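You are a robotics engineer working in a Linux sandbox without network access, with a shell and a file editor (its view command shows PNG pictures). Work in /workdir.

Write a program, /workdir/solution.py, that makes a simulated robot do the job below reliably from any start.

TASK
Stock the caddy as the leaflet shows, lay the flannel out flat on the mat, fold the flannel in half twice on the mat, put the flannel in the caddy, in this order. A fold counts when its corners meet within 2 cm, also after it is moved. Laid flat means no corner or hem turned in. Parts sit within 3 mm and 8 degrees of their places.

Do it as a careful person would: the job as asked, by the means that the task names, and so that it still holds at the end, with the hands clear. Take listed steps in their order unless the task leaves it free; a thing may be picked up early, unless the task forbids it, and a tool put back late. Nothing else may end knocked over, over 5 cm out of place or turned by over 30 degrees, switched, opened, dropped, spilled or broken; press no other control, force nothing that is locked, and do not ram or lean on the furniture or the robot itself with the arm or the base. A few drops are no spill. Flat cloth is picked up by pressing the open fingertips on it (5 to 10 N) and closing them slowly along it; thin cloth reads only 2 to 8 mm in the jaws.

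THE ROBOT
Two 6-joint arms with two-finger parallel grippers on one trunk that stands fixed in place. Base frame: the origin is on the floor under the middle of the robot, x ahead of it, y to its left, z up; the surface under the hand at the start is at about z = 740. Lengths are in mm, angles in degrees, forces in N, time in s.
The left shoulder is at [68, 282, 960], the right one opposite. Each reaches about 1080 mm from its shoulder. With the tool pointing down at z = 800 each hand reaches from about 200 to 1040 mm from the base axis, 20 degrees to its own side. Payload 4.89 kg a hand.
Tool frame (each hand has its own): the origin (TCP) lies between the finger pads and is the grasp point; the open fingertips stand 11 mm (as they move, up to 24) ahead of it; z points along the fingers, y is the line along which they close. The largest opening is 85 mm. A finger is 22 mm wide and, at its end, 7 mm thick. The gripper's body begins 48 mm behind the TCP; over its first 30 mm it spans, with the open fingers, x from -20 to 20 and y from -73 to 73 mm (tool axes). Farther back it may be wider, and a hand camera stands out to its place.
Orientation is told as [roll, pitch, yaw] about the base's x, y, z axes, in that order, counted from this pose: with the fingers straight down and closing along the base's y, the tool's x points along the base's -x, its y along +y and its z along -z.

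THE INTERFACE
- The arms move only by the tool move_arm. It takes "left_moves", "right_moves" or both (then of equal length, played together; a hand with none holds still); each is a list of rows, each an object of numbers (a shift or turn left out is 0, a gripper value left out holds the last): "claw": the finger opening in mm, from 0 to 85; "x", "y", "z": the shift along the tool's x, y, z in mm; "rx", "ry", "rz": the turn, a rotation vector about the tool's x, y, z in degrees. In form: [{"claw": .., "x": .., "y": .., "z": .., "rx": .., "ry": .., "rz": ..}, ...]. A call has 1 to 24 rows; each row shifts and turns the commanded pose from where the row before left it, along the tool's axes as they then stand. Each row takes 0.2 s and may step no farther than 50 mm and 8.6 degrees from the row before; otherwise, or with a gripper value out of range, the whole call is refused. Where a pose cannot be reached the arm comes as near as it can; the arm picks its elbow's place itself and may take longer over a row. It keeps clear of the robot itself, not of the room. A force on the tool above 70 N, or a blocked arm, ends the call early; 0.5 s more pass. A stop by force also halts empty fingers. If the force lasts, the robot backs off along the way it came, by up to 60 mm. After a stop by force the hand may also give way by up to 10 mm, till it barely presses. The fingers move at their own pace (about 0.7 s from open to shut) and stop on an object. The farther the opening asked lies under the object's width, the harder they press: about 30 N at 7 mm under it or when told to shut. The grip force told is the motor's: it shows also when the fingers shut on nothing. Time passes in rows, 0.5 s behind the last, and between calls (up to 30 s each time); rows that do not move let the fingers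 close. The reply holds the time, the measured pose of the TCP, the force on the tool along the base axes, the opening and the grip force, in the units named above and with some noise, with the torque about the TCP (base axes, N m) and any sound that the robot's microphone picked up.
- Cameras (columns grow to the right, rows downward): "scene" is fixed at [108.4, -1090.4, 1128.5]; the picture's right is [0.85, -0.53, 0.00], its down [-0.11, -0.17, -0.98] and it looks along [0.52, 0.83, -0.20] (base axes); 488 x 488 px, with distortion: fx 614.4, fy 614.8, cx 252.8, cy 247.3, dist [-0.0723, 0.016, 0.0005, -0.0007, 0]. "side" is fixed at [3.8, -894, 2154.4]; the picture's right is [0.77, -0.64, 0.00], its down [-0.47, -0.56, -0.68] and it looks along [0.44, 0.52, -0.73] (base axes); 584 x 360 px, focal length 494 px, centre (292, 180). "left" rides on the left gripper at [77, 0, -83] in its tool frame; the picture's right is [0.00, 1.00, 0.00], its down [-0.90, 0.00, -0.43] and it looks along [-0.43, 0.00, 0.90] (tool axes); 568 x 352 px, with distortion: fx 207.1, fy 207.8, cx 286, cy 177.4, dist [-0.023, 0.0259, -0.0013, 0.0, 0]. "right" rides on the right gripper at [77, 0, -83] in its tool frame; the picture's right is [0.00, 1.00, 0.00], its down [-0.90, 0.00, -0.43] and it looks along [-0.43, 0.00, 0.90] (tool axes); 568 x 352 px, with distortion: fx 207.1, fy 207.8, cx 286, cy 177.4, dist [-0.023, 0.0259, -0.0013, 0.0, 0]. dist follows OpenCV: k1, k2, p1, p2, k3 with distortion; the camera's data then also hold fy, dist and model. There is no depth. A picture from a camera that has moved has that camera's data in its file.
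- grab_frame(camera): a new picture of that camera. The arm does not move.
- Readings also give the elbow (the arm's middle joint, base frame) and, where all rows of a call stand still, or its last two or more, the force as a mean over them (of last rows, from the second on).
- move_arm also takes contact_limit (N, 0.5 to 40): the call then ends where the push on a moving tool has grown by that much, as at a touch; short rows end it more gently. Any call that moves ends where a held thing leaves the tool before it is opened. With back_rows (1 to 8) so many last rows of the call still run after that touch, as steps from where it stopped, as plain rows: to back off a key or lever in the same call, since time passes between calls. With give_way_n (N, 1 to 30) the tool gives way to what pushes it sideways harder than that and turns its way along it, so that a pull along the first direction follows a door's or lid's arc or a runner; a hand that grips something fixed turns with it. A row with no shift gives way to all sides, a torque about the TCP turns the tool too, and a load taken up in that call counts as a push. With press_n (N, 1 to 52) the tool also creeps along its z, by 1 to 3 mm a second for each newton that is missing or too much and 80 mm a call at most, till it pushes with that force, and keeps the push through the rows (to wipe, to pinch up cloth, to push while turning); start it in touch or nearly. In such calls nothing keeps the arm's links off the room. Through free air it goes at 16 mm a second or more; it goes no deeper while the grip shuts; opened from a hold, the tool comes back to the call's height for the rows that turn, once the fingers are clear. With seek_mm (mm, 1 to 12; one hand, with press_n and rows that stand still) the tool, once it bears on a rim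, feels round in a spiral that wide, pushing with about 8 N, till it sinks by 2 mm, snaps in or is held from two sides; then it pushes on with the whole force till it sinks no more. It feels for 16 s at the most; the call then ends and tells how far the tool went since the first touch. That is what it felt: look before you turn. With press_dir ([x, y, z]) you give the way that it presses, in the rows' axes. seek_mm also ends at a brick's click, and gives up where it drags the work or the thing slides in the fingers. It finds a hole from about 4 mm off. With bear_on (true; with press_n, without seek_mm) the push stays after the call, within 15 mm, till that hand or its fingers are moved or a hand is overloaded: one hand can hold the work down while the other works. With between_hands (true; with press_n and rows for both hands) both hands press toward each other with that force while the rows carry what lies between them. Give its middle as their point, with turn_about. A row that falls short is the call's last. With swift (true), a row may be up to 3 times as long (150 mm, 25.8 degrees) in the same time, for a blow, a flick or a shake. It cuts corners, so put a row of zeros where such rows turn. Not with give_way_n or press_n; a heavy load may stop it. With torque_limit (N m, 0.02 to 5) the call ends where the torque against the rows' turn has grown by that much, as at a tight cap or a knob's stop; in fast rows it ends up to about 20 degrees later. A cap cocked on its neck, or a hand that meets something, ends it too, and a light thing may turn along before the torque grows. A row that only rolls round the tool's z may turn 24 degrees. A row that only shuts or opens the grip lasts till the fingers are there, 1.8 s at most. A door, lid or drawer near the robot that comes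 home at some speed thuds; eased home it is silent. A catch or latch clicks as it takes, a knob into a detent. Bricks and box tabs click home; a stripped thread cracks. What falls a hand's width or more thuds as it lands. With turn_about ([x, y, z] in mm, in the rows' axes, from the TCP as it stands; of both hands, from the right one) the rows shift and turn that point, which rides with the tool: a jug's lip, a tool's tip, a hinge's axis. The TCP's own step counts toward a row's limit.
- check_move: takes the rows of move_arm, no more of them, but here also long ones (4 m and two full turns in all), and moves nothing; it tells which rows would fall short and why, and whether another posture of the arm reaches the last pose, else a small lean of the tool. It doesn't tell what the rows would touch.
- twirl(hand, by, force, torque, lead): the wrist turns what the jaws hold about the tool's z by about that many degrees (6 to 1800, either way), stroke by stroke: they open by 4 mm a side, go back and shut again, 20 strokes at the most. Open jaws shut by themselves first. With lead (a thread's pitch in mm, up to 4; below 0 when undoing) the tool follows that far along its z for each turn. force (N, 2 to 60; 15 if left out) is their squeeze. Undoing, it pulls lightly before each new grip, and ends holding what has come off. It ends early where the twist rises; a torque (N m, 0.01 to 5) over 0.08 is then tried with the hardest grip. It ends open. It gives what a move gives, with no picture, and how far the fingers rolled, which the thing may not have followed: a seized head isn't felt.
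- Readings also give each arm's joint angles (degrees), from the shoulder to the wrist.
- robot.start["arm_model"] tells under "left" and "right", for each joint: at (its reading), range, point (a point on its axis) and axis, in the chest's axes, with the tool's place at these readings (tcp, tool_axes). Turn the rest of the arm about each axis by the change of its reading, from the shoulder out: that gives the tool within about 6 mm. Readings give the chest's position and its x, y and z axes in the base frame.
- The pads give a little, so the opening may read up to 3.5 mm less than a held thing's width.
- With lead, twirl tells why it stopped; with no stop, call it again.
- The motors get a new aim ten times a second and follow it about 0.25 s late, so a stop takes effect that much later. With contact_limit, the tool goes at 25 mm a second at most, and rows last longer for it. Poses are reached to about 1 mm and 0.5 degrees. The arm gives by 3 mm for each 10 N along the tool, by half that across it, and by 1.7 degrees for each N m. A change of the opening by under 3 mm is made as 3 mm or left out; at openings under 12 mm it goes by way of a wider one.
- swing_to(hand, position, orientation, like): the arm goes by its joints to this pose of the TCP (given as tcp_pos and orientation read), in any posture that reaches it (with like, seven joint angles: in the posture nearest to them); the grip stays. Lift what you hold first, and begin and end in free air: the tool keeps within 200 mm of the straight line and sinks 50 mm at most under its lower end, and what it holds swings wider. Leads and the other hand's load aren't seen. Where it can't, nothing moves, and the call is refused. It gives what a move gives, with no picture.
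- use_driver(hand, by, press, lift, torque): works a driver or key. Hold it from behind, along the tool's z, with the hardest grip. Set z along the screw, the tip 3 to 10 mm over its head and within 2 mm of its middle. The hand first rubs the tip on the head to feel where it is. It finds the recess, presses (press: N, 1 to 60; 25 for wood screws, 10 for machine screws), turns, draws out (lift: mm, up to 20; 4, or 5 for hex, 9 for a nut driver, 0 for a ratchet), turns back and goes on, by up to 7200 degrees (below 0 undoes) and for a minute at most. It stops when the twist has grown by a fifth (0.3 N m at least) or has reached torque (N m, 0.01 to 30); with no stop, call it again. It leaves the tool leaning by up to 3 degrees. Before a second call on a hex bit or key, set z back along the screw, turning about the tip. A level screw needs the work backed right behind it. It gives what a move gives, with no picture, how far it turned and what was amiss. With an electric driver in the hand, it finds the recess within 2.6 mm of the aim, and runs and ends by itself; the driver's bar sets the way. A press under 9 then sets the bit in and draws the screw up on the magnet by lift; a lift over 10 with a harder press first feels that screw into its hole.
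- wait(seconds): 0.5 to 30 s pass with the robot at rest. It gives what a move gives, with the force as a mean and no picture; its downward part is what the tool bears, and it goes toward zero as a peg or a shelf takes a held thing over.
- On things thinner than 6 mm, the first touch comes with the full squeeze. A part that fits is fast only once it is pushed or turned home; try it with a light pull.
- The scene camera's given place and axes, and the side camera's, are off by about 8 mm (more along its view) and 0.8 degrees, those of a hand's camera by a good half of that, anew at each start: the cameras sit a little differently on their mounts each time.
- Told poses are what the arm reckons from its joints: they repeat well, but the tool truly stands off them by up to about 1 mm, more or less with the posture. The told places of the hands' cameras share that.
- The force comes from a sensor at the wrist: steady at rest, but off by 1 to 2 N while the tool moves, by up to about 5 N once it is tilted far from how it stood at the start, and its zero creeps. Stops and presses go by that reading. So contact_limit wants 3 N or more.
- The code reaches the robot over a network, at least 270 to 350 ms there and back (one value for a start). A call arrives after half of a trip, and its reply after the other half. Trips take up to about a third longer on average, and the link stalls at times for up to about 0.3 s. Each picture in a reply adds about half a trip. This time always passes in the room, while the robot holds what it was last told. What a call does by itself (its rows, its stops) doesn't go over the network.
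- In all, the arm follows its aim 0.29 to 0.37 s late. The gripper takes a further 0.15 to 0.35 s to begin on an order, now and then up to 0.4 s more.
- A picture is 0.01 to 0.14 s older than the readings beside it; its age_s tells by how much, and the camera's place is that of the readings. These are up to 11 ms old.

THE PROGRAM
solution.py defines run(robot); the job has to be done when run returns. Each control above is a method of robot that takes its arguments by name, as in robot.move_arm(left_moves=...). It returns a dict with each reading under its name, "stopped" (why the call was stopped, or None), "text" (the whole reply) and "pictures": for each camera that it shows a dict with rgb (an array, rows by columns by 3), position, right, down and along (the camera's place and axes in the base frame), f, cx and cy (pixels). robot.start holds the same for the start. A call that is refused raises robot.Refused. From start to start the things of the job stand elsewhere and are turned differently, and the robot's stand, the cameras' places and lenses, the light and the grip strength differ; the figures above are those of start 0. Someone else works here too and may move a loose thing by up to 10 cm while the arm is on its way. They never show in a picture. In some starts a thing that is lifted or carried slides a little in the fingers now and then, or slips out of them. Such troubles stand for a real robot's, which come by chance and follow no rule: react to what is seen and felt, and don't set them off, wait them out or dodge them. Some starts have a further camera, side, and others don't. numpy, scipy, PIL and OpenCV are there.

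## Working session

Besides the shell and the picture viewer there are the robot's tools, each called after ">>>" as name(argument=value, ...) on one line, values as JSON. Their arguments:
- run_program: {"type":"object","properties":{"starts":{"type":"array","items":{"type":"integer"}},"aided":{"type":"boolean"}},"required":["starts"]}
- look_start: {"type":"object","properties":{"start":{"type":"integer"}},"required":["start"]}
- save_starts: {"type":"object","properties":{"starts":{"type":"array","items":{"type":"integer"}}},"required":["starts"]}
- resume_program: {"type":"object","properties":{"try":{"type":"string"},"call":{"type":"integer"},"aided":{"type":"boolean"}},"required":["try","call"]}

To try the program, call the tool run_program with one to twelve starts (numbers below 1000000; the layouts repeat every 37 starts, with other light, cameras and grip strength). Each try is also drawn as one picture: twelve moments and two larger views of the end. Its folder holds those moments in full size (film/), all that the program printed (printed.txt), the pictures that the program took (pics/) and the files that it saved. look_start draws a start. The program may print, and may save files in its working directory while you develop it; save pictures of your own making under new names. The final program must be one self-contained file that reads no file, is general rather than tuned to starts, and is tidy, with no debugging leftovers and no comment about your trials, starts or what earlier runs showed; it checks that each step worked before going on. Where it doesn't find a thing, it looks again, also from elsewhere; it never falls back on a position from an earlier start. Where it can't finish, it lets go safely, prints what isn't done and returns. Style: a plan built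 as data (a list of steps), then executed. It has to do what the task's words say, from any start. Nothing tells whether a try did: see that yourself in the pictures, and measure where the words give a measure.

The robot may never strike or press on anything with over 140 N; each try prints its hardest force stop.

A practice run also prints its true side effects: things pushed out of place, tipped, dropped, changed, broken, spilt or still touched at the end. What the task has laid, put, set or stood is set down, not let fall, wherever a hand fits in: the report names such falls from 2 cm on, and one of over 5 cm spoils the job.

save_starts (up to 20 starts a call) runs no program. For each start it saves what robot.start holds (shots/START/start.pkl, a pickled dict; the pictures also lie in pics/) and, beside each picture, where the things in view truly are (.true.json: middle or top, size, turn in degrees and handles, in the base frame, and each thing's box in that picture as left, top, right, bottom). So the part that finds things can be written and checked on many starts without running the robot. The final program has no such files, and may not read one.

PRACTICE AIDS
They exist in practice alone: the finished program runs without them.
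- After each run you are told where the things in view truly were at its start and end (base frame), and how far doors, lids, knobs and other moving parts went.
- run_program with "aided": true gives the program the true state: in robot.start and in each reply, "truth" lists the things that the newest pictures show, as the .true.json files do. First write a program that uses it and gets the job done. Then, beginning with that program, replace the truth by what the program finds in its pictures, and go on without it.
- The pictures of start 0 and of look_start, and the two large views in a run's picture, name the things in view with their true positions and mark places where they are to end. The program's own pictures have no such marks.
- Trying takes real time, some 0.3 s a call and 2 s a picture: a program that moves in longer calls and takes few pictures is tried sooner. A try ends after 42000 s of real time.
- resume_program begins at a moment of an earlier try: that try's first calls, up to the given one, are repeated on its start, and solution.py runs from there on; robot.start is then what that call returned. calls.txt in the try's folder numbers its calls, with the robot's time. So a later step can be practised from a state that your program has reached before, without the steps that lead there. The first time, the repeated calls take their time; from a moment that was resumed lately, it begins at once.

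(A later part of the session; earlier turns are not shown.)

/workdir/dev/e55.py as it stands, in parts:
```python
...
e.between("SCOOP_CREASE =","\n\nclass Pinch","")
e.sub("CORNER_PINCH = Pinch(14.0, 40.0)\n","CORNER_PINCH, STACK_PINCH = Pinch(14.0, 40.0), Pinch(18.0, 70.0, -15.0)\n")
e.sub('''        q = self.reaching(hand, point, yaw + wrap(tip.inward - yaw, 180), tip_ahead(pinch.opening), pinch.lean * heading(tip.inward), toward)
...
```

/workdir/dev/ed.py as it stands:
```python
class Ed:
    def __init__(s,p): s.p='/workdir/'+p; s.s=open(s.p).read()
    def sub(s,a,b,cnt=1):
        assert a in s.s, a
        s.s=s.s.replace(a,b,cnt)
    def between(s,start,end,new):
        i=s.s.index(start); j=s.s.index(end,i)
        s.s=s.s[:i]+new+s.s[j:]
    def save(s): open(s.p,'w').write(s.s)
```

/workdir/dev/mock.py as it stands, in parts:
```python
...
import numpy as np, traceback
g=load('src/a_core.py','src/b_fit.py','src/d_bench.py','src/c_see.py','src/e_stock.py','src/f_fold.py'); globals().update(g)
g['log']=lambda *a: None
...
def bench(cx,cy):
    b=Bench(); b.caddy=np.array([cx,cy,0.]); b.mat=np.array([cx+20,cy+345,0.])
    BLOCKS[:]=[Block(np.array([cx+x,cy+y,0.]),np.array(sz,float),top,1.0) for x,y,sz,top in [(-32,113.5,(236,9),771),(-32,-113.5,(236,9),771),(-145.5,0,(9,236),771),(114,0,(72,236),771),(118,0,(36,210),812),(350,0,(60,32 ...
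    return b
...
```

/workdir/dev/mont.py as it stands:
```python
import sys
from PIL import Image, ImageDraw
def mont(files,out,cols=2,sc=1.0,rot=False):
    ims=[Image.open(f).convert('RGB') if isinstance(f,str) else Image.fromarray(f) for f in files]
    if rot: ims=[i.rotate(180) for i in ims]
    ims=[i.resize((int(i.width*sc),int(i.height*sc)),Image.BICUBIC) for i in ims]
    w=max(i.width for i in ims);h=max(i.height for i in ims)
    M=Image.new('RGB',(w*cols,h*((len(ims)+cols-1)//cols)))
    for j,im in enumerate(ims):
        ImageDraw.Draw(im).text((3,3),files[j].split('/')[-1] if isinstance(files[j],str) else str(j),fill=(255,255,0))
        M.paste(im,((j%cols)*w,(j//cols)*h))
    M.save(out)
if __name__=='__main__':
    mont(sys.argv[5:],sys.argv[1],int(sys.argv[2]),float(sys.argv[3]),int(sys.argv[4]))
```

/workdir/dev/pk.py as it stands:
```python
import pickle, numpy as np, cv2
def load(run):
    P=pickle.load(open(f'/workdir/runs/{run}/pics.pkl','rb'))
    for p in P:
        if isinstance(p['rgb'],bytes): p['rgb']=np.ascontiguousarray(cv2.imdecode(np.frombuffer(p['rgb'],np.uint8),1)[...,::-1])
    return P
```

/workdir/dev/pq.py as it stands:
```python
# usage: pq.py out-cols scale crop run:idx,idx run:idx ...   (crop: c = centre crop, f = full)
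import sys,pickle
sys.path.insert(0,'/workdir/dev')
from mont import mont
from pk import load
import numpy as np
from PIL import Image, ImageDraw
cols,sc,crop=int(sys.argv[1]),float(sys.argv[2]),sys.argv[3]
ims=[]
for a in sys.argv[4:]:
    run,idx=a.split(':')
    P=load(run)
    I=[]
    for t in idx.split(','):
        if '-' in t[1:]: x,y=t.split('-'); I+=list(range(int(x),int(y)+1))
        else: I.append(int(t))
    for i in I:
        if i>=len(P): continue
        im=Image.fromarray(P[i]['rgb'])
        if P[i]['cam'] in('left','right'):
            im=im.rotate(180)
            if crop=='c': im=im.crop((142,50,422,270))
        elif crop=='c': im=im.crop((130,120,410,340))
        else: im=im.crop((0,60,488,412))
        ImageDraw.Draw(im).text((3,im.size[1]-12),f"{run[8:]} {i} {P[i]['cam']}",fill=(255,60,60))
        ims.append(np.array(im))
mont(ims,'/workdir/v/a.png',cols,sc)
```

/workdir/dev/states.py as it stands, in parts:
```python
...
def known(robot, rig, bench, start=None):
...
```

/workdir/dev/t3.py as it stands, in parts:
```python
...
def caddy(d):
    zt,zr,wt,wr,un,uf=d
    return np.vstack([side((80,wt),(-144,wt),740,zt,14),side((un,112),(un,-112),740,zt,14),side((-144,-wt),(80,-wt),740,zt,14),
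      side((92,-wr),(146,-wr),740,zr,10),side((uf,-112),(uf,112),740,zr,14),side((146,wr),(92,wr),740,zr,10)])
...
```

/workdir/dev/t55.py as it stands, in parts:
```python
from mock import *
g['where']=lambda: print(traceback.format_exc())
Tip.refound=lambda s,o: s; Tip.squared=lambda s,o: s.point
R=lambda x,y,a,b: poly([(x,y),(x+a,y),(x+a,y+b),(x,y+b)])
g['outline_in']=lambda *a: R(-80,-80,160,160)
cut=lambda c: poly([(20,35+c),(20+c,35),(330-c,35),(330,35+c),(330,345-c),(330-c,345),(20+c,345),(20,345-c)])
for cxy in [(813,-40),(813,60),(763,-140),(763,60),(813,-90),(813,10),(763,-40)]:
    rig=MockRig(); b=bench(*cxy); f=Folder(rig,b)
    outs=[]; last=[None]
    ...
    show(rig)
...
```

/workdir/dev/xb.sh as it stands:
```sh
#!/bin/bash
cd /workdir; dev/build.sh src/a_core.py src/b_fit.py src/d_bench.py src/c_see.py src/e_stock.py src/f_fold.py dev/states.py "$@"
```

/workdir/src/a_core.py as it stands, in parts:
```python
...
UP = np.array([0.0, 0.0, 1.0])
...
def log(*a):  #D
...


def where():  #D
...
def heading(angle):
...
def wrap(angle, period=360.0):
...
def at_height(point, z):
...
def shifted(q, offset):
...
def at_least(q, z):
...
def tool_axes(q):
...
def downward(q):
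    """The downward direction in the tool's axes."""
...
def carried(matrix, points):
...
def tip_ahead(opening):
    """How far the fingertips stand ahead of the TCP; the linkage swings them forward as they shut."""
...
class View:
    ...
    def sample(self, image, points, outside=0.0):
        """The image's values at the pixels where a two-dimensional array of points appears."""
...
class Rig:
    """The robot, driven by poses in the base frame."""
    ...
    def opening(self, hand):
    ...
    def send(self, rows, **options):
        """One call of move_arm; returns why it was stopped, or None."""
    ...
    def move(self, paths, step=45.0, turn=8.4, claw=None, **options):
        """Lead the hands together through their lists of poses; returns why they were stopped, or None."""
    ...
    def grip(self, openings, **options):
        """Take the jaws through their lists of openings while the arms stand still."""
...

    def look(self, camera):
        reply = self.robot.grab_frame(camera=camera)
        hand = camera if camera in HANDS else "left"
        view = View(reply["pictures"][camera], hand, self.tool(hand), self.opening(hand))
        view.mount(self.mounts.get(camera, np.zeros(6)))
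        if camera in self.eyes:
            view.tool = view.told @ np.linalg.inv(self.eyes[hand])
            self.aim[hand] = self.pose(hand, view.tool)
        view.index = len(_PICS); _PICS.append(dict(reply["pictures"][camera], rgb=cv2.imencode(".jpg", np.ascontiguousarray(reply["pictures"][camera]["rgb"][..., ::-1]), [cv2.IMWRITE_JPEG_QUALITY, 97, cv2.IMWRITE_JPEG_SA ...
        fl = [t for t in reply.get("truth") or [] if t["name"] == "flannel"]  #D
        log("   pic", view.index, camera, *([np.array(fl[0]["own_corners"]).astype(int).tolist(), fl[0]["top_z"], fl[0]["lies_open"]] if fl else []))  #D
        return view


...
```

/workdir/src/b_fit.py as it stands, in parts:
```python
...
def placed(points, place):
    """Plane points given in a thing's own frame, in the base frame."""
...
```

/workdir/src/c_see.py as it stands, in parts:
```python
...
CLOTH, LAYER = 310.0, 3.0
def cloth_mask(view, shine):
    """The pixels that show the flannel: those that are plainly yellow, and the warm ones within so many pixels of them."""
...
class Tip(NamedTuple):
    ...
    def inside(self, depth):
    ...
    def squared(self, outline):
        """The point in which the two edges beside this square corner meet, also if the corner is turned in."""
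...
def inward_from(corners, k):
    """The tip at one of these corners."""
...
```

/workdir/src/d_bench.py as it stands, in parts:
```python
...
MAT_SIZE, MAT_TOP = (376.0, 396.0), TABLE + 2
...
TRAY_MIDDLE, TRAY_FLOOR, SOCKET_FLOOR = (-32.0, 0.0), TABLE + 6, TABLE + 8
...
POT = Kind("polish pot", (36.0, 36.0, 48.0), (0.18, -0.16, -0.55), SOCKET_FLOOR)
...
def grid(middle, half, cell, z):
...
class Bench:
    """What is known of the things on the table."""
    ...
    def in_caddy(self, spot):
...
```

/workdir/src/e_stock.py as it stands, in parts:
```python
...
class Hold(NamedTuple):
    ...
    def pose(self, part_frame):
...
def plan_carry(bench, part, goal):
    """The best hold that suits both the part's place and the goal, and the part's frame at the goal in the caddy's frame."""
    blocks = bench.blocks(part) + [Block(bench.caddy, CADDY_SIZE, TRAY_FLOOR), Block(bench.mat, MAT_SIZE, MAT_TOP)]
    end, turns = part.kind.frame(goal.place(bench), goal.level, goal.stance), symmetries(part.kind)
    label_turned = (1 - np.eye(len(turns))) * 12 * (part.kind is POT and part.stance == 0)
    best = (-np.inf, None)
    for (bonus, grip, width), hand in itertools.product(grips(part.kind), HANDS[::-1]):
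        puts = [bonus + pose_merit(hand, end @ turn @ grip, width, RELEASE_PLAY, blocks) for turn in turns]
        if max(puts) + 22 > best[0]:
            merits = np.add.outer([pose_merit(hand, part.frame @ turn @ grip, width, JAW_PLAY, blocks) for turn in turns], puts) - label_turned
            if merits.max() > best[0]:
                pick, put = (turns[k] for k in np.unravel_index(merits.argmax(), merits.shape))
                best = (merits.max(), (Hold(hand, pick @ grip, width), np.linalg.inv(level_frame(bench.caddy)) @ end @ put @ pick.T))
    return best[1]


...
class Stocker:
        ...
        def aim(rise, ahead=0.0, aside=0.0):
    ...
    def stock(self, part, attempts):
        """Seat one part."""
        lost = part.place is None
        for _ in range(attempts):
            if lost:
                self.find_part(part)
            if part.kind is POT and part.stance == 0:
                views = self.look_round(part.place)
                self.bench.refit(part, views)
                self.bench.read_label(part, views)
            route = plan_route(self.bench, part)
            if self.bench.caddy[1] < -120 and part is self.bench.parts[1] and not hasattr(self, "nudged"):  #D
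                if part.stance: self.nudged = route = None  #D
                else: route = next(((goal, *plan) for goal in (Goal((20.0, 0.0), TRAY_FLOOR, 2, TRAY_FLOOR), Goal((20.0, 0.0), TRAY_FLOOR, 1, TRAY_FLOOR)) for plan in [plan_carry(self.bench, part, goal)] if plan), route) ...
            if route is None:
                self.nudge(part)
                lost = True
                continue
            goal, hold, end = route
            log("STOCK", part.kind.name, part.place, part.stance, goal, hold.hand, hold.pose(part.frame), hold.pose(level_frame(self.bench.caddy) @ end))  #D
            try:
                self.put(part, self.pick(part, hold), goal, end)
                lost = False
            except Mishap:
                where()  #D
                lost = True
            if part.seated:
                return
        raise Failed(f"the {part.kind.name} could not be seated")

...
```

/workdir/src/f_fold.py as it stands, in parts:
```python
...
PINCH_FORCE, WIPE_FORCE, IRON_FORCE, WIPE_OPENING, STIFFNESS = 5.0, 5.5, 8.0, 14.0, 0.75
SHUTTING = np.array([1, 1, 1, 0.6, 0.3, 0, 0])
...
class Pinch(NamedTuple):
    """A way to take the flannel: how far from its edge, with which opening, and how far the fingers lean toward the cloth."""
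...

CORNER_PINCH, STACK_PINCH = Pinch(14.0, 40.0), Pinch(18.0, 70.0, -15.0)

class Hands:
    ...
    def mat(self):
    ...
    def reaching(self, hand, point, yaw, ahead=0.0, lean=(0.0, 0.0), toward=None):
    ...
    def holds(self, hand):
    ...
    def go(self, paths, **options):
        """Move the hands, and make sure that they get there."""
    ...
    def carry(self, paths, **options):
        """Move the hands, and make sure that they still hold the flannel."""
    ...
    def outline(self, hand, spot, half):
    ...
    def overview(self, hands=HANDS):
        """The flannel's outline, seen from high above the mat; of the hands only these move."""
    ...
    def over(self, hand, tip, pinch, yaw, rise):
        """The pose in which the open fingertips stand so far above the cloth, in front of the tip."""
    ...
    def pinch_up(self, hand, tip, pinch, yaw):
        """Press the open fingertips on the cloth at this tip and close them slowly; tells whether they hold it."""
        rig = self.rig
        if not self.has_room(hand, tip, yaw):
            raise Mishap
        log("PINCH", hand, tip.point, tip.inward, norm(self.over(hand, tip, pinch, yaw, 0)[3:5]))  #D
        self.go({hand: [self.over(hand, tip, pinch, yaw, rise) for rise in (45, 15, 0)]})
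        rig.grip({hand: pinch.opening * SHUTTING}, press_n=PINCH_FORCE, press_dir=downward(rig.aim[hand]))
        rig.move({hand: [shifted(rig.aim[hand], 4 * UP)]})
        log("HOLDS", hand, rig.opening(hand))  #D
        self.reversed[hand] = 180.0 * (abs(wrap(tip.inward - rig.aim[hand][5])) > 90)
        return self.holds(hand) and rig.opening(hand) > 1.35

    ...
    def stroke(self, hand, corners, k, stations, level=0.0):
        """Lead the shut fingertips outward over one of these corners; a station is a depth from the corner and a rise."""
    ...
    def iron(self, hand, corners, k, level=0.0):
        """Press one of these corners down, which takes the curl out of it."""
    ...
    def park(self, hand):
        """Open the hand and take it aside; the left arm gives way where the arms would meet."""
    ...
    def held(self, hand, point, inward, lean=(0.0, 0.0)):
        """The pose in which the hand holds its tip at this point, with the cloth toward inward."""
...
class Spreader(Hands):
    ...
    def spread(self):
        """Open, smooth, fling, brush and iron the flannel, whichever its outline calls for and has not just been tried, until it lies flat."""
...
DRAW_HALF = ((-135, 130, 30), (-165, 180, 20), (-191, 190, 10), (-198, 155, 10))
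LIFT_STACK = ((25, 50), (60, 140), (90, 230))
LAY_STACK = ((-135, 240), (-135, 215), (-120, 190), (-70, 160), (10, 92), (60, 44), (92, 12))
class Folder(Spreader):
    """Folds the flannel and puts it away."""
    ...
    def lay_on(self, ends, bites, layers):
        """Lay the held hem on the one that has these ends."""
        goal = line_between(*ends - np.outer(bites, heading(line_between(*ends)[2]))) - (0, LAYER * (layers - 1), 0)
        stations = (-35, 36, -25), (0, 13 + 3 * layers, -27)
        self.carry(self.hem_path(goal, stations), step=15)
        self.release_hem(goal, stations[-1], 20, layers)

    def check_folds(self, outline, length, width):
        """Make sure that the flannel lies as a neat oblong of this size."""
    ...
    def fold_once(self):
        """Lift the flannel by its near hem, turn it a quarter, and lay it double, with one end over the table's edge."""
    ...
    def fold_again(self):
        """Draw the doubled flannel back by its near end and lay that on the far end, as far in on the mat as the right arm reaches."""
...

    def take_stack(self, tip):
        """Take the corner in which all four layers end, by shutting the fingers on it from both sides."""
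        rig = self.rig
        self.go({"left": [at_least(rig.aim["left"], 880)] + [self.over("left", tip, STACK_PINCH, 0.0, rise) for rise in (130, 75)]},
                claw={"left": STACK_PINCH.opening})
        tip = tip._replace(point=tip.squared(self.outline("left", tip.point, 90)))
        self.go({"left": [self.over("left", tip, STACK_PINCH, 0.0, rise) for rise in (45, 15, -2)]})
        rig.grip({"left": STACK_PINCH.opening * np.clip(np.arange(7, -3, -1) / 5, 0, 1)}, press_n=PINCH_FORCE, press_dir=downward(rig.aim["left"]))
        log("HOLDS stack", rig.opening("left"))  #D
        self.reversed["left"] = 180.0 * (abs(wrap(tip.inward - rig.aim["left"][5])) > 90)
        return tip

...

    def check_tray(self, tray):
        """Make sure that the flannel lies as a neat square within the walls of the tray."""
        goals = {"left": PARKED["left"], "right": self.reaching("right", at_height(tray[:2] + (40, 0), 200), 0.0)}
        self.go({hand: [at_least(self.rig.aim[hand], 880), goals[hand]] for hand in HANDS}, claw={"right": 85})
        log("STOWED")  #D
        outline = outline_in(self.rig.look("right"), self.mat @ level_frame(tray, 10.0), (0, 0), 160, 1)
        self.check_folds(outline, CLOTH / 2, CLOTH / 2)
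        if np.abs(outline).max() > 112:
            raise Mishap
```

View /workdir/v/a.png

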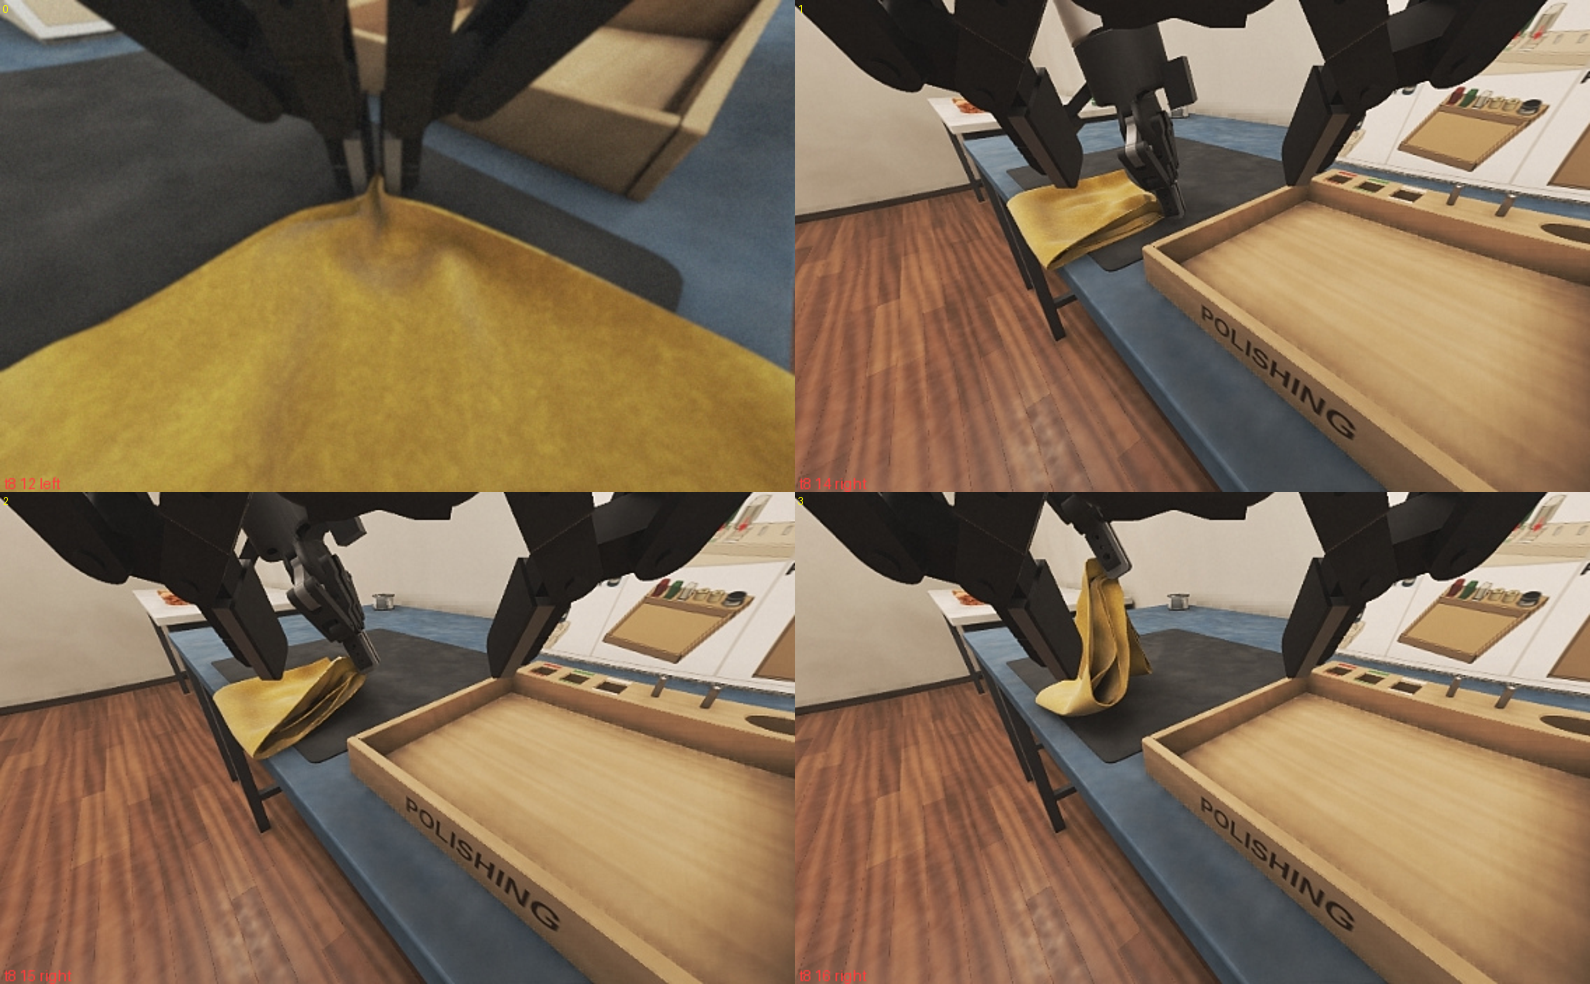

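```bash
cd /workdir/dev; python - <<'E'
from pk import load
import numpy as np
P=load('054_start8')
for i in range(8,17):
    t=[t for t in P[i]['truth'] or [] if t['name']=='flannel']
    if t: print(i,P[i]['cam'],{k:v for k,v in t[0].items() if k not in('name','box')})
E
python pq.py 2 1.4 f 054_start8:10,11,12,13
```

```text
8 left {'centre': [682.0, 323.0, 746.0], 'corners': [[607.0, 407.0, 751.0], [598.0, 248.0, 737.0], [755.0, 243.0, 743.0], [763.0, 400.0, 743.0]], 'top_z': 765.0, 'own_corners': [[751.0, 241.0, 750.0], [755.0, 243.0, 743.0], [754.0, 248.0, 747.0], [757.0, 248.0, 751.0]], 'lies_open': 0.26}
9 left {'centre': [682.0, 323.0, 746.0], 'corners': [[607.0, 407.0, 751.0], [598.0, 248.0, 737.0], [755.0, 242.0, 743.0], [763.0, 400.0, 743.0]], 'top_z': 765.0, 'own_corners': [[750.0, 240.0, 750.0], [755.0, 242.0, 743.0], [754.0, 248.0, 746.0], [758.0, 248.0, 750.0]], 'lies_open': 0.26}
10 left {'centre': [682.0, 323.0, 746.0], 'corners': [[607.0, 407.0, 751.0], [598.0, 248.0, 737.0], [755.0, 242.0, 743.0], [763.0, 400.0, 743.0]], 'top_z': 765.0, 'own_corners': [[750.0, 240.0, 750.0], [755.0, 242.0, 743.0], [754.0, 248.0, 746.0], [758.0, 248.0, 750.0]], 'lies_open': 0.26}
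11 left {'centre': [682.0, 323.0, 746.0], 'corners': [[607.0, 407.0, 751.0], [598.0, 248.0, 737.0], [755.0, 242.0, 743.0], [763.0, 400.0, 743.0]], 'top_z': 765.0, 'own_corners': [[750.0, 240.0, 750.0], [755.0, 242.0, 743.0], [754.0, 248.0, 746.0], [758.0, 248.0, 750.0]], 'lies_open': 0.26}
12 left {'centre': [683.0, 321.0, 748.0], 'corners': [[609.0, 404.0, 751.0], [605.0, 244.0, 741.0], [751.0, 246.0, 750.0], [765.0, 390.0, 743.0]], 'top_z': 767.0, 'own_corners': [[748.0, 247.0, 759.0], [751.0, 246.0, 750.0], [747.0, 250.0, 752.0], [747.0, 249.0, 756.0]], 'lies_open': 0.24}
13 scene {'centre': [683.0, 321.0, 748.0], 'corners': [[609.0, 404.0, 751.0], [605.0, 244.0, 741.0], [751.0, 246.0, 750.0], [765.0, 390.0, 743.0]], 'top_z': 767.0, 'own_corners': [[748.0, 247.0, 759.0], [751.0, 246.0, 750.0], [747.0, 250.0, 752.0], [747.0, 249.0, 756.0]], 'lies_open': 0.24}
14 right {'centre': [683.0, 321.0, 748.0], 'corners': [[609.0, 404.0, 751.0], [605.0, 244.0, 741.0], [751.0, 246.0, 750.0], [765.0, 390.0, 743.0]], 'top_z': 767.0, 'own_corners': [[748.0, 247.0, 759.0], [751.0, 246.0, 750.0], [747.0, 250.0, 752.0], [747.0, 249.0, 756.0]], 'lies_open': 0.24}
15 right {'centre': [683.0, 321.0, 756.0], 'corners': [[609.0, 402.0, 750.0], [607.0, 242.0, 747.0], [746.0, 253.0, 795.0], [765.0, 388.0, 743.0]], 'top_z': 803.0, 'own_corners': [[741.0, 256.0, 803.0], [746.0, 253.0, 795.0], [741.0, 257.0, 796.0], [741.0, 257.0, 800.0]], 'lies_open': 0.23}
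16 right {'centre': [693.0, 314.0, 800.0], 'corners': [[774.0, 362.0, 802.0], [633.0, 374.0, 746.0], [651.0, 225.0, 792.0], [764.0, 317.0, 760.0]], 'top_z': 892.0, 'own_corners': [[718.0, 282.0, 892.0], [722.0, 280.0, 885.0], [717.0, 284.0, 885.0], [717.0, 283.0, 889.0]], 'lies_open': 0.15}
```

View /workdir/v/a.png

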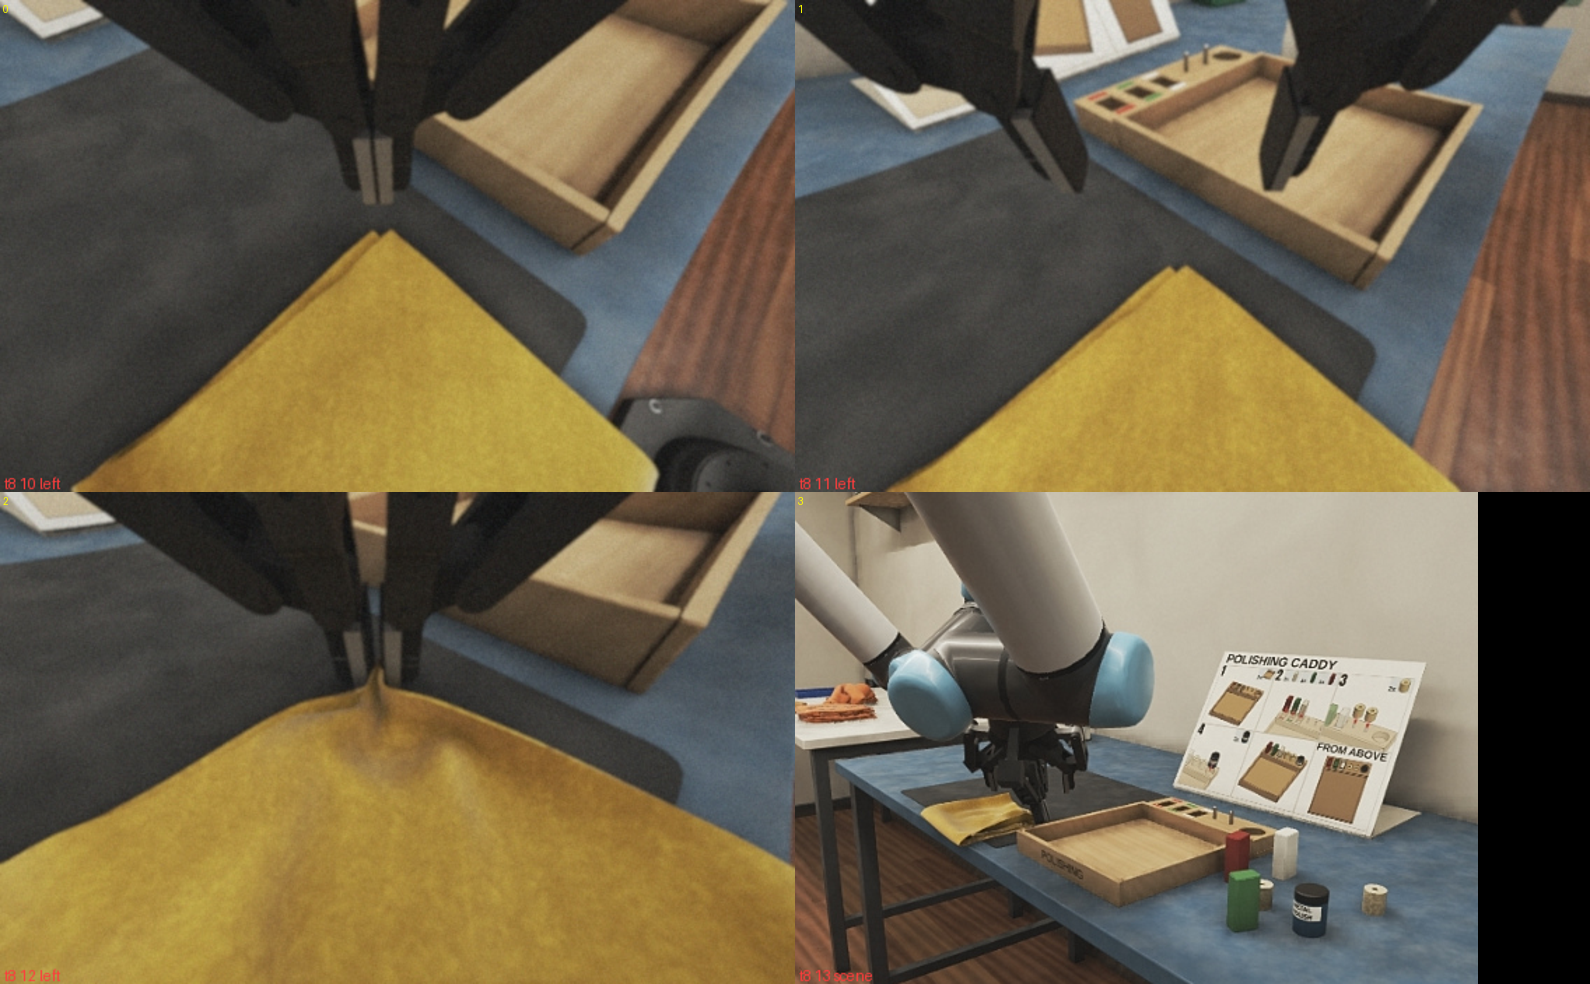

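```bash
cd /workdir/dev; cp ../src/f_fold.py f_fold_v17.txt; python - <<'E'
from ed import Ed
e=Ed('src/a_core.py')
e.sub('''    def look(self, camera):''','''    def shut_in_place(self, hand):
        """Shut the jaws bit by bit, and after each bit draw the hand back by as much as the fingertips have swung forward."""
        openings = np.append(np.arange(self.opening(hand), 13, -8.0), 0.0)
        swings = np.diff(tip_ahead(openings))
        stopped = self.send({hand: [row for w, swing in zip(openings[1:], swings) for row in ({"claw": float(w)}, {"z": -float(swing)})]})
        self.aim[hand] = self.pose(hand) if stopped else shifted(self.aim[hand], -swings.sum() * tool_axes(self.aim[hand])[:, 2])
        return stopped

    def look(self, camera):''')
e.save()
e=Ed('src/e_stock.py')
e.between('''            if self.bench.caddy[1] < -120 and part''','''            if route is None:''','')
e.sub('''    label_turned = (1 - np.eye(len(turns))) * 12 * (part.kind is POT and part.stance == 0)
''','''    labelled = part.kind is POT and part.stance == 0
    label_turned = np.where(labelled & ~np.eye(len(turns), dtype=bool), np.inf if goal.spot == part.seat else 12.0, 0.0)
''')
e.save()
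e=Ed('src/f_fold.py')
e.sub('''CORNER_PINCH, STACK_PINCH = Pinch(14.0, 40.0), Pinch(18.0, 70.0, -15.0)''','''CORNER_PINCH = Pinch(14.0, 40.0)''')
e.sub('''        rig.grip({hand: pinch.opening * SHUTTING}, press_n=PINCH_FORCE, press_dir=downward(rig.aim[hand]))
''','''        stopped = rig.grip({hand: pinch.opening * SHUTTING}, press_n=PINCH_FORCE, press_dir=downward(rig.aim[hand]))
''')
e.sub('''        return self.holds(hand) and rig.opening(hand) > 1.35''','''        return not stopped and self.holds(hand) and rig.opening(hand) > 1.35''')
e.sub('''- (0, LAYER * (layers - 1), 0)''','''- LAYER * (layers - 1) * np.array([2, 1, 0])''')
e.sub('''LIFT_STACK = ((25, 50), (60, 140), (90, 230))''','''STACK_PINCHES = (Pinch(30.0, 78.0), Pinch(28.0, 78.0, -15.0), Pinch(36.0, 82.0, 12.0), Pinch(34.0, 84.0))
LIFT_STACK = ((52, 80), (72, 145), (95, 230))''')
e.between('''    def take_stack(self, tip):''','''    def check_tray(self, tray):''','''    def straddle(self, tip, pinch):
        """Press the open fingertips on the mat to both sides of this tip, and shut them on it."""
        rig = self.rig
        self.go({"left": [self.over("left", tip, pinch, 0.0, rise) for rise in (45, 15, 0)]})
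        for _ in range(3):
            rig.move({"left": [self.over("left", tip, pinch._replace(opening=rig.opening("left")), 0.0, -6.3)]})
            if not rig.shut_in_place("left"):
                break
        self.reversed["left"] = 180.0 * (abs(wrap(tip.inward - rig.aim["left"][5])) > 90)

    def lifted(self, tip, depth, rise):
        return self.held("left", at_height(tip.inside(depth), rise), 135, 25 * heading(-45))

    def stays_behind(self, tip):
        """Whether the right hand's camera still shows cloth where this tip lay."""
        view = self.rig.look("right")
        log("BEHIND", view.sample(cloth_mask(view, 1), carried(self.mat, grid(tip.inside(26), (11, 11), 1.0, LAYER))).mean())  #D
        return view.sample(cloth_mask(view, 1), carried(self.mat, grid(tip.inside(26), (11, 11), 1.0, LAYER))).mean() > 0.15

    def take_stack(self, tip):
        """Lift the corner in which all four layers end; if one of them stays behind, lay the others back and take them anew."""
        rig = self.rig
        self.go({"right": [at_least(rig.aim["right"], 900), self.reaching("right", (150, -200, 200), 0.0)]}, claw={"right": 85})
        for pinch in STACK_PINCHES:
            self.go({"left": [at_least(rig.aim["left"], 850), self.over("left", tip, pinch._replace(lean=0.0), 0.0, 85)]}, claw={"left": pinch.opening})
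            tip = tip._replace(point=tip.squared(self.outline("left", tip.point, 90)))
            log("STACK", tuple(pinch), tip.point)  #D
            self.straddle(tip, pinch)
            log("HOLDS stack", rig.opening("left"))  #D
            rig.look("right")  #D
            rig.move({"left": [self.lifted(tip, *LIFT_STACK[0])]}, step=20)
            if self.holds("left") and not self.stays_behind(tip):
                return tip
            rig.move({"left": [self.over("left", tip, pinch._replace(opening=0.0), 0.0, 1)]}, step=20)
            rig.grip({"left": [pinch.opening]})
        raise Mishap

    def stow(self):
        """Lift the folded flannel by its open corner and lay it along the diagonal of the caddy's tray."""
        rig, tray, outward = self.rig, self.bench.in_caddy(TRAY_MIDDLE), heading(-45)
        tray = at_height(carried(np.linalg.inv(self.mat), at_height(tray, MAT_TOP)), tray[2] - self.bench.mat[2])
        self.check_folds(self.overview(), CLOTH / 2, CLOTH / 2)
        tip = self.take_stack(inward_from(self.corners, 1))
        self.park("right")
        self.carry({"left": [self.lifted(tip, *station) for station in LIFT_STACK[1:]]}, step=25)
        rig.look("scene")  #D
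        self.carry({"left": [self.held("left", at_height(tray[:2] + way * outward, rise), 135, 15 * outward) for way, rise in LAY_STACK]}, step=20)
        rig.grip({"left": [55]})
        self.go({"left": [shifted(rig.aim["left"], 80 * UP)]}, step=25)
        self.check_tray(tray)
        self.iron("right", np.array([placed(corner, tray) for corner in self.corners]), 1, TRAY_FLOOR - MAT_TOP + 2 * LAYER)
        self.check_tray(tray)

''')
e.save()
E
cat mock.py; grep -n "def grid" -A8 ../src/*.py; ls exp1*.py; cat exp19.py
```

```text
# kinematic dry run of the cloth motions
from lib import *
import numpy as np, traceback
g=load('src/a_core.py','src/b_fit.py','src/d_bench.py','src/c_see.py','src/e_stock.py','src/f_fold.py'); globals().update(g)
g['log']=lambda *a: None
def bend(p):
    a=at_height(heading(p.azimuth),0); f=p.forearm_end-p.elbow; l=p.wrist-p.inner_wrist
    return np.degrees(np.arctan2(f@a,f[2]))%360+np.degrees(np.arctan2(l[2],l@a))
def balls(hand,q,opening):
    p=Posture(hand,q); A=tool_axes(q); out=[]
    def seg(a,b,r,n=8): out.extend([(*x,r) for x in np.linspace(a,b,n)])
    normal=at_height(heading(p.azimuth+90),0)*SIDE[hand]
    seg(shoulder(hand)-138*normal,p.elbow-138*normal,58,14); seg(p.elbow-138*normal,p.elbow,60,4); seg(p.elbow,p.forearm_end,45,14)
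    seg(p.forearm_end+30*normal,p.inner_wrist,45,5); seg(p.inner_wrist,p.wrist,45,5); seg(p.wrist-30*A[:,2],q[:3]-100*A[:,2],44,6)
    seg(q[:3]+A@[84,-15,-90],q[:3]+A@[84,15,-90],26,2)
    for s in (1,-1): seg(q[:3]+A@[0,s*(opening/2+3),15],q[:3]+A@[0,s*(opening/4+32),-62],17,5)
    return np.array(out)
class MockRig(Rig):
    def __init__(s):
        s.q={'left':pose((695,324,985)),'right':pose((628,-202,984))}; s.o=dict(left=85.,right=85.); s.aim=dict(s.q); s.reading={'t':0}; s.stats={}; s.robot=s
    def pose(s,hand,tool=None): return s.q[hand]
    def opening(s,h): return max(s.o[h],2.5)
    def force(s,h): return np.zeros(3)
    def look(s,c): return None
    def wait(s,seconds): pass
    def send(s,rows,**o):
        where='<'.join(f.name for f in traceback.extract_stack()[::-1] if f.filename=='sol' and f.name not in('move','go','carry','follow','grip'))
        n=len(list(rows.values())[0]); assert n<=24
        for k in range(n):
            for h,R in rows.items():
                r=R[k]; d=np.array([r.get(a,0) for a in 'xyz']); w=np.array([r.get(a,0) for a in('rx','ry','rz')])
                assert norm(d)<=50*(3 if o.get("swift") else 1) and norm(w)<=8.6*(3 if o.get("swift") else 1),(where,d,w)
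                A=tool_axes(s.q[h]); q=pose_of(frame(s.q[h][:3]+A@d,A@Rotation.from_rotvec(w,degrees=True).as_matrix()))
                q[5]+=360*np.round((s.q[h][5]-q[5])/360); s.q[h]=q; s.o[h]=r.get('claw',s.o[h])
            a,b=(balls(h,s.q[h],s.o[h]) for h in HANDS)
            gap=(norm(a[:,None,:3]-b[:,:3])-a[:,None,3]-b[:,3]).min()
            P=[Posture(h,s.q[h]) for h in HANDS]
            st=s.stats.setdefault(where,[1e9,1e9,0,1e9,0,0,1e9,1e9,0,1e9]); st[9]=min(st[9],*[norm((p.forearm_end-shoulder(h))[:2]) for p,h in zip(P,HANDS)]); st[8]=max(st[8],*map(bend,P)); pts=np.vstack([carried(frame(s.q[h][:3],tool_axes(s.q[h])),hand_points(s.o[h],0)) for h in HANDS]+[p.underside() for p in P]); st[6]=min(st[6],*[np.maximum(k.gap(pts),pts[:,2]-k.top).min() for k in BLOCKS]); st[7]=min(st[7],np.maximum(pts[:,2]-742,BLOCKS[0].place[0]+32+20-188-25.5-pts[:,0]).min()); st[0]=min(st[0],gap); st[1]=min(st[1],*[p.spare for p in P]); st[2]=max(st[2],*[abs(p.roll) for p in P]); st[3]=min(st[3],*[p.regular for p in P]); st[4]=max(st[4],*[norm(s.q[h][3:5]) for h in HANDS]); st[5]+=1
        s.reading['t']+=0.2*n+0.9
def poly(pts):
    pts=np.array(pts,float); return np.vstack([np.linspace(a,b,int(norm(a-b))) for a,b in zip(pts,np.roll(pts,-1,0))])
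class B: pass
BLOCKS=[]
def bench(cx,cy):
    b=Bench(); b.caddy=np.array([cx,cy,0.]); b.mat=np.array([cx+20,cy+345,0.])
    BLOCKS[:]=[Block(np.array([cx+x,cy+y,0.]),np.array(sz,float),top,1.0) for x,y,sz,top in [(-32,113.5,(236,9),771),(-32,-113.5,(236,9),771),(-145.5,0,(9,236),771),(114,0,(72,236),771),(118,0,(36,210),812),(350,0,(60,320),1000)]]
    return b
def show(rig):
    for k,v in rig.stats.items():
        if v[0]<30 or v[1]<3 or v[2]>165 or v[3]<0.35 or v[6]<8 or v[7]<0 or v[8]>268 or v[9]<208 or '-v' in sys.argv: print('  ',k,'gap %d spare %d roll %d reg %.2f lean %d rows %d caddy %d low %d bend %d body %d'%tuple(v))
../src/d_bench.py:105:def grid(middle, half, cell, z):
../src/d_bench.py-106-    x, y = np.meshgrid(*[c + np.arange(-h, h + 1e-6, cell) for c, h in zip(middle[:2], half)], indexing="ij")
../src/d_bench.py-107-    return np.dstack([x, y, np.full_like(x, z)])
../src/d_bench.py-108-
../src/d_bench.py-109-
../src/d_bench.py-110-def layers(views, images, points, blocks=()):
../src/d_bench.py-111-    """What each view's image shows at a two-dimensional array of points; NaN where it does not see them."""
../src/d_bench.py-112-    return np.array([np.where(in_sight(view, points, blocks), view.sample(image, points), np.nan) for view, image in zip(views, images)])
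../src/d_bench.py-113-
exp1.py
exp10.py
exp11.py
exp12.py
exp13.py
exp14.py
exp15.py
exp16.py
exp17.py
exp18.py
exp19.py


def true_corners(folder):
    folder.rig.look("left")
    fl = [t for t in _PICS[-1]["truth"] if t["name"] == "flannel"][0]
    return carried(np.linalg.inv(folder.mat), fl["own_corners"])


def run(robot):
    rig, bench = Rig(robot), Bench()
    folder = Folder(rig, bench)
    try:
        start = known(robot, rig, bench)
        outline = folder.overview()
        corners = true_corners(folder)
        middle = outline.mean(axis=0)
        order = [k for k in np.argsort(-norm(corners[:, :2] - middle)) if corners[k, 2] < 4 and norm(outline - corners[k, :2]).min() < 6][:2]
        for k in order:
            try:
                corners = true_corners(folder)
                tip = tip_at(outline, corners[k, :2])
                folder.take({"left": (tip, CORNER_PINCH, 0.0)})
                way = at_height(-heading(tip.inward), 0)
                q = rig.aim["left"]
                folder.go({"left": [shifted(q, 90 * UP)] * 5 + [shifted(q, 35 * way + 20 * UP)]})
                rig.grip({"left": [50]})
                folder.go({"left": [shifted(rig.aim["left"], 70 * UP)]})
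                c = true_corners(folder)[k]
                log("CREASE after pinch", k, c)
                for name, force, rows, depth in (("8N", 8.0, 5, 5), ("35N", 35.0, 5, 9), ("15N long", 15.0, 72, 12), ("open", 6.0, 0, 14)):
                    if c[2] < 5:
                        break
                    spot = Tip(c[:2], tip.inward).inside(depth - 4)
                    yaw = wrap(tip.inward + 90, 180)
                    folder.go({"left": [folder.reaching("left", at_height(spot, rise), yaw, FINGERTIPS) for rise in (70, 35, 20, 6)]}, claw={"left": 0}, step=15)
                    if rows:
                        for _ in range(max(rows // 24, 1)):
                            rig.grip({"left": [0] * min(rows, 24)}, press_n=force)
                    else:
                        rig.grip({"left": [0, 0, 0, 0, 18, 18, 32, 32, 42, 42, 50]}, press_n=force)
                    pressed = true_corners(folder)[k]
                    folder.go({"left": [shifted(rig.aim["left"], 60 * UP)] * 3})
                    c = true_corners(folder)[k]
                    log("CREASE after", name, pressed, c)
                outline = folder.overview(["left"])
            except Mishap:
                where()
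    except (Mishap, Failed, robot.Refused):
        where()
        log(__import__("sys").exc_info()[1])
    finally:
        pickle.dump(_PICS, open("pics.pkl", "wb"))
```

```bash
cd /workdir/dev; cat > exp21.py <<'E'

LIMIT = 480
VARIANTS = (Pinch(30.0, 78.0), Pinch(28.0, 78.0, -15.0), Pinch(36.0, 82.0, 12.0))
_stays = Folder.stays_behind


def forced(self, tip):
    self.trials = getattr(self, "trials", 0) + 1
    return _stays(self, tip) or self.trials <= FORCED


Folder.stays_behind = forced


def run(robot):
    global STACK_PINCHES, FORCED
    rig, bench = Rig(robot), Bench()
    folder = Folder(rig, bench)
    try:
        start = known(robot, rig, bench)
        k = sorted(STATES).index(start)
        order = [VARIANTS[(k + i) % 3] for i in range(3)]
        FORCED = (3, 3, 1, 0)[k // 3]
        STACK_PINCHES = {3: order[:2] + [Pinch(12.0, 70.0, -15.0) if k < 3 else order[2]] + order, 1: order + order, 0: order + order}[FORCED]
        for _ in range(2):
            try:
                log("STEP lay the flannel out flat", rig.reading["t"])
                folder.spread()
                log("STEP fold the flannel in half", rig.reading["t"])
                folder.fold_once()
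                log("STEP fold the flannel in half again", rig.reading["t"])
                folder.fold_again()
                break
            except Mishap:
                where()
                if rig.reading["t"] > 380:
                    raise
        log("STEP put the flannel in the caddy", rig.reading["t"])
        folder.stow()
        tray = bench.in_caddy(TRAY_MIDDLE)
        tray = at_height(carried(np.linalg.inv(folder.mat), at_height(tray, MAT_TOP)), tray[2] - bench.mat[2])
        folder.stroke("right", np.array([placed(corner, tray) for corner in folder.corners]), 1, ((20, 24), (3, 8)), TRAY_FLOOR - MAT_TOP + 2 * LAYER)
        rig.grip({"right": [0] * 4}, press_n=IRON_FORCE, press_dir=downward(rig.aim["right"]))
        folder.go({"right": [shifted(rig.aim["right"], 50 * UP)]}, step=25)
        log("VAR tip iron")
        folder.check_tray(tray)
    except (Mishap, Failed, robot.Refused):
        where()
        log(__import__("sys").exc_info()[1])
        rig.look("scene")
    finally:
        pickle.dump(_PICS, open("pics.pkl", "wb"))
E
sed -i 's/^cut=lambda/Folder.stays_behind=lambda s,t: setattr(s,"n",getattr(s,"n",0)+1) or s.n<4\ncut=lambda/' t55.py; python t55.py; python t55.py -v | grep -i "stack\|stow" | head -20
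```

```text
(813, -40)
   straddle<take_stack<stow gap 127 spare 88 roll 39 reg 0.99 lean 15 rows 18 caddy 34 low -2 bend 146 body 595
   shut_in_place<straddle<take_stack<stow gap 126 spare 88 roll 39 reg 0.99 lean 15 rows 72 caddy 35 low -5 bend 146 body 592
   t 361
(813, 60)
   stroke<iron<iron_corners<spread gap 450 spare 1 roll 68 reg 1.00 lean 1 rows 64 caddy 34 low 5 bend 137 body 464
   straddle<take_stack<stow gap 125 spare 44 roll 47 reg 0.98 lean 15 rows 18 caddy 34 low -2 bend 149 body 550
   shut_in_place<straddle<take_stack<stow gap 124 spare 44 roll 47 reg 0.98 lean 15 rows 72 caddy 35 low -5 bend 149 body 548
   t 365
(763, -140)
   stroke<iron<iron_corners<spread gap 336 spare 2 roll 66 reg 1.00 lean 4 rows 64 caddy 35 low 5 bend 142 body 452
   straddle<take_stack<stow gap 127 spare 120 roll 30 reg 0.99 lean 15 rows 18 caddy 34 low -2 bend 149 body 583
   shut_in_place<straddle<take_stack<stow gap 126 spare 122 roll 30 reg 0.99 lean 15 rows 72 caddy 35 low -5 bend 149 body 580
   t 359
(763, 60)
   take_by_faces<fold_again gap 75 spare 16 roll 62 reg 0.69 lean 57 rows 28 caddy 37 low 1 bend 228 body 207
   straddle<take_stack<stow gap 127 spare 85 roll 47 reg 0.98 lean 15 rows 18 caddy 34 low -2 bend 151 body 523
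   shut_in_place<straddle<take_stack<stow gap 126 spare 85 roll 48 reg 0.98 lean 15 rows 72 caddy 35 low -5 bend 151 body 520
   t 364
(813, -90)
   straddle<take_stack<stow gap 127 spare 96 roll 35 reg 0.99 lean 15 rows 18 caddy 34 low -2 bend 145 body 610
   shut_in_place<straddle<take_stack<stow gap 126 spare 98 roll 35 reg 0.99 lean 15 rows 72 caddy 35 low -5 bend 145 body 608
   t 360
(813, 10)
   stroke<iron<iron_corners<spread gap 445 spare 2 roll 64 reg 1.00 lean 3 rows 64 caddy 34 low 5 bend 138 body 464
   straddle<take_stack<stow gap 127 spare 67 roll 43 reg 0.98 lean 15 rows 18 caddy 34 low -2 bend 146 body 582
   shut_in_place<straddle<take_stack<stow gap 126 spare 67 roll 43 reg 0.98 lean 15 rows 72 caddy 35 low -5 bend 146 body 580
   t 363
(763, -40)
   straddle<take_stack<stow gap 127 spare 132 roll 38 reg 0.99 lean 15 rows 18 caddy 34 low -2 bend 151 body 546
   shut_in_place<straddle<take_stack<stow gap 126 spare 132 roll 39 reg 0.99 lean 15 rows 72 caddy 35 low -5 bend 151 body 543
   t 360
   overview<stow gap 232 spare 83 roll 36 reg 1.00 lean 0 rows 8 caddy 72 low 101 bend 115 body 503
   take_stack<stow gap 127 spare 83 roll 41 reg 0.96 lean 24 rows 61 caddy 44 low 4 bend 152 body 503
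   straddle<take_stack<stow gap 127 spare 88 roll 39 reg 0.99 lean 15 rows 18 caddy 34 low -2 bend 146 body 595
   shut_in_place<straddle<take_stack<stow gap 126 spare 88 roll 39 reg 0.99 lean 15 rows 72 caddy 35 low -5 bend 146 body 592
   park<stow gap 238 spare 88 roll 41 reg 0.96 lean 24 rows 11 caddy 107 low 75 bend 152 body 464
   stow gap 286 spare 39 roll 44 reg 0.95 lean 24 rows 42 caddy 11 low 9 bend 149 body 464
   check_tray<stow gap 263 spare 35 roll 57 reg 1.00 lean 14 rows 23 caddy 33 low 103 bend 120 body 464
   stroke<iron<stow gap 410 spare 43 roll 58 reg 1.00 lean 0 rows 12 caddy 18 low 15 bend 110 body 467
   iron<stow gap 433 spare 68 roll 57 reg 1.00 lean 0 rows 6 caddy 18 low 15 bend 110 body 467
   overview<stow gap 310 spare 93 roll 43 reg 1.00 lean 0 rows 8 caddy 72 low 101 bend 118 body 503
   take_stack<stow gap 126 spare 44 roll 51 reg 0.94 lean 25 rows 62 caddy 44 low 4 bend 151 body 496
   straddle<take_stack<stow gap 125 spare 44 roll 47 reg 0.98 lean 15 rows 18 caddy 34 low -2 bend 149 body 550
   shut_in_place<straddle<take_stack<stow gap 124 spare 44 roll 47 reg 0.98 lean 15 rows 72 caddy 35 low -5 bend 149 body 548
   park<stow gap 244 spare 44 roll 51 reg 0.94 lean 24 rows 13 caddy 107 low 75 bend 151 body 464
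   stow gap 374 spare 89 roll 54 reg 0.93 lean 24 rows 41 caddy 11 low 9 bend 149 body 463
   check_tray<stow gap 298 spare 14 roll 63 reg 0.99 lean 14 rows 21 caddy 33 low 103 bend 122 body 464
   stroke<iron<stow gap 332 spare 14 roll 64 reg 1.00 lean 3 rows 12 caddy 18 low 15 bend 109 body 467
   iron<stow gap 385 spare 27 roll 63 reg 1.00 lean 0 rows 6 caddy 18 low 15 bend 109 body 467
   overview<stow gap 136 spare 103 roll 28 reg 1.00 lean 0 rows 8 caddy 72 low 101 bend 115 body 503
   take_stack<stow gap 127 spare 103 roll 32 reg 0.97 lean 24 rows 60 caddy 44 low 4 bend 156 body 503
```

```bash
cd /workdir; dev/xb.sh dev/exp21.py; python -c "import ast;ast.parse(open('solution.py').read())"; cp solution.py dev/sol_056.txt
```

```text
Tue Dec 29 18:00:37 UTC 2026
```

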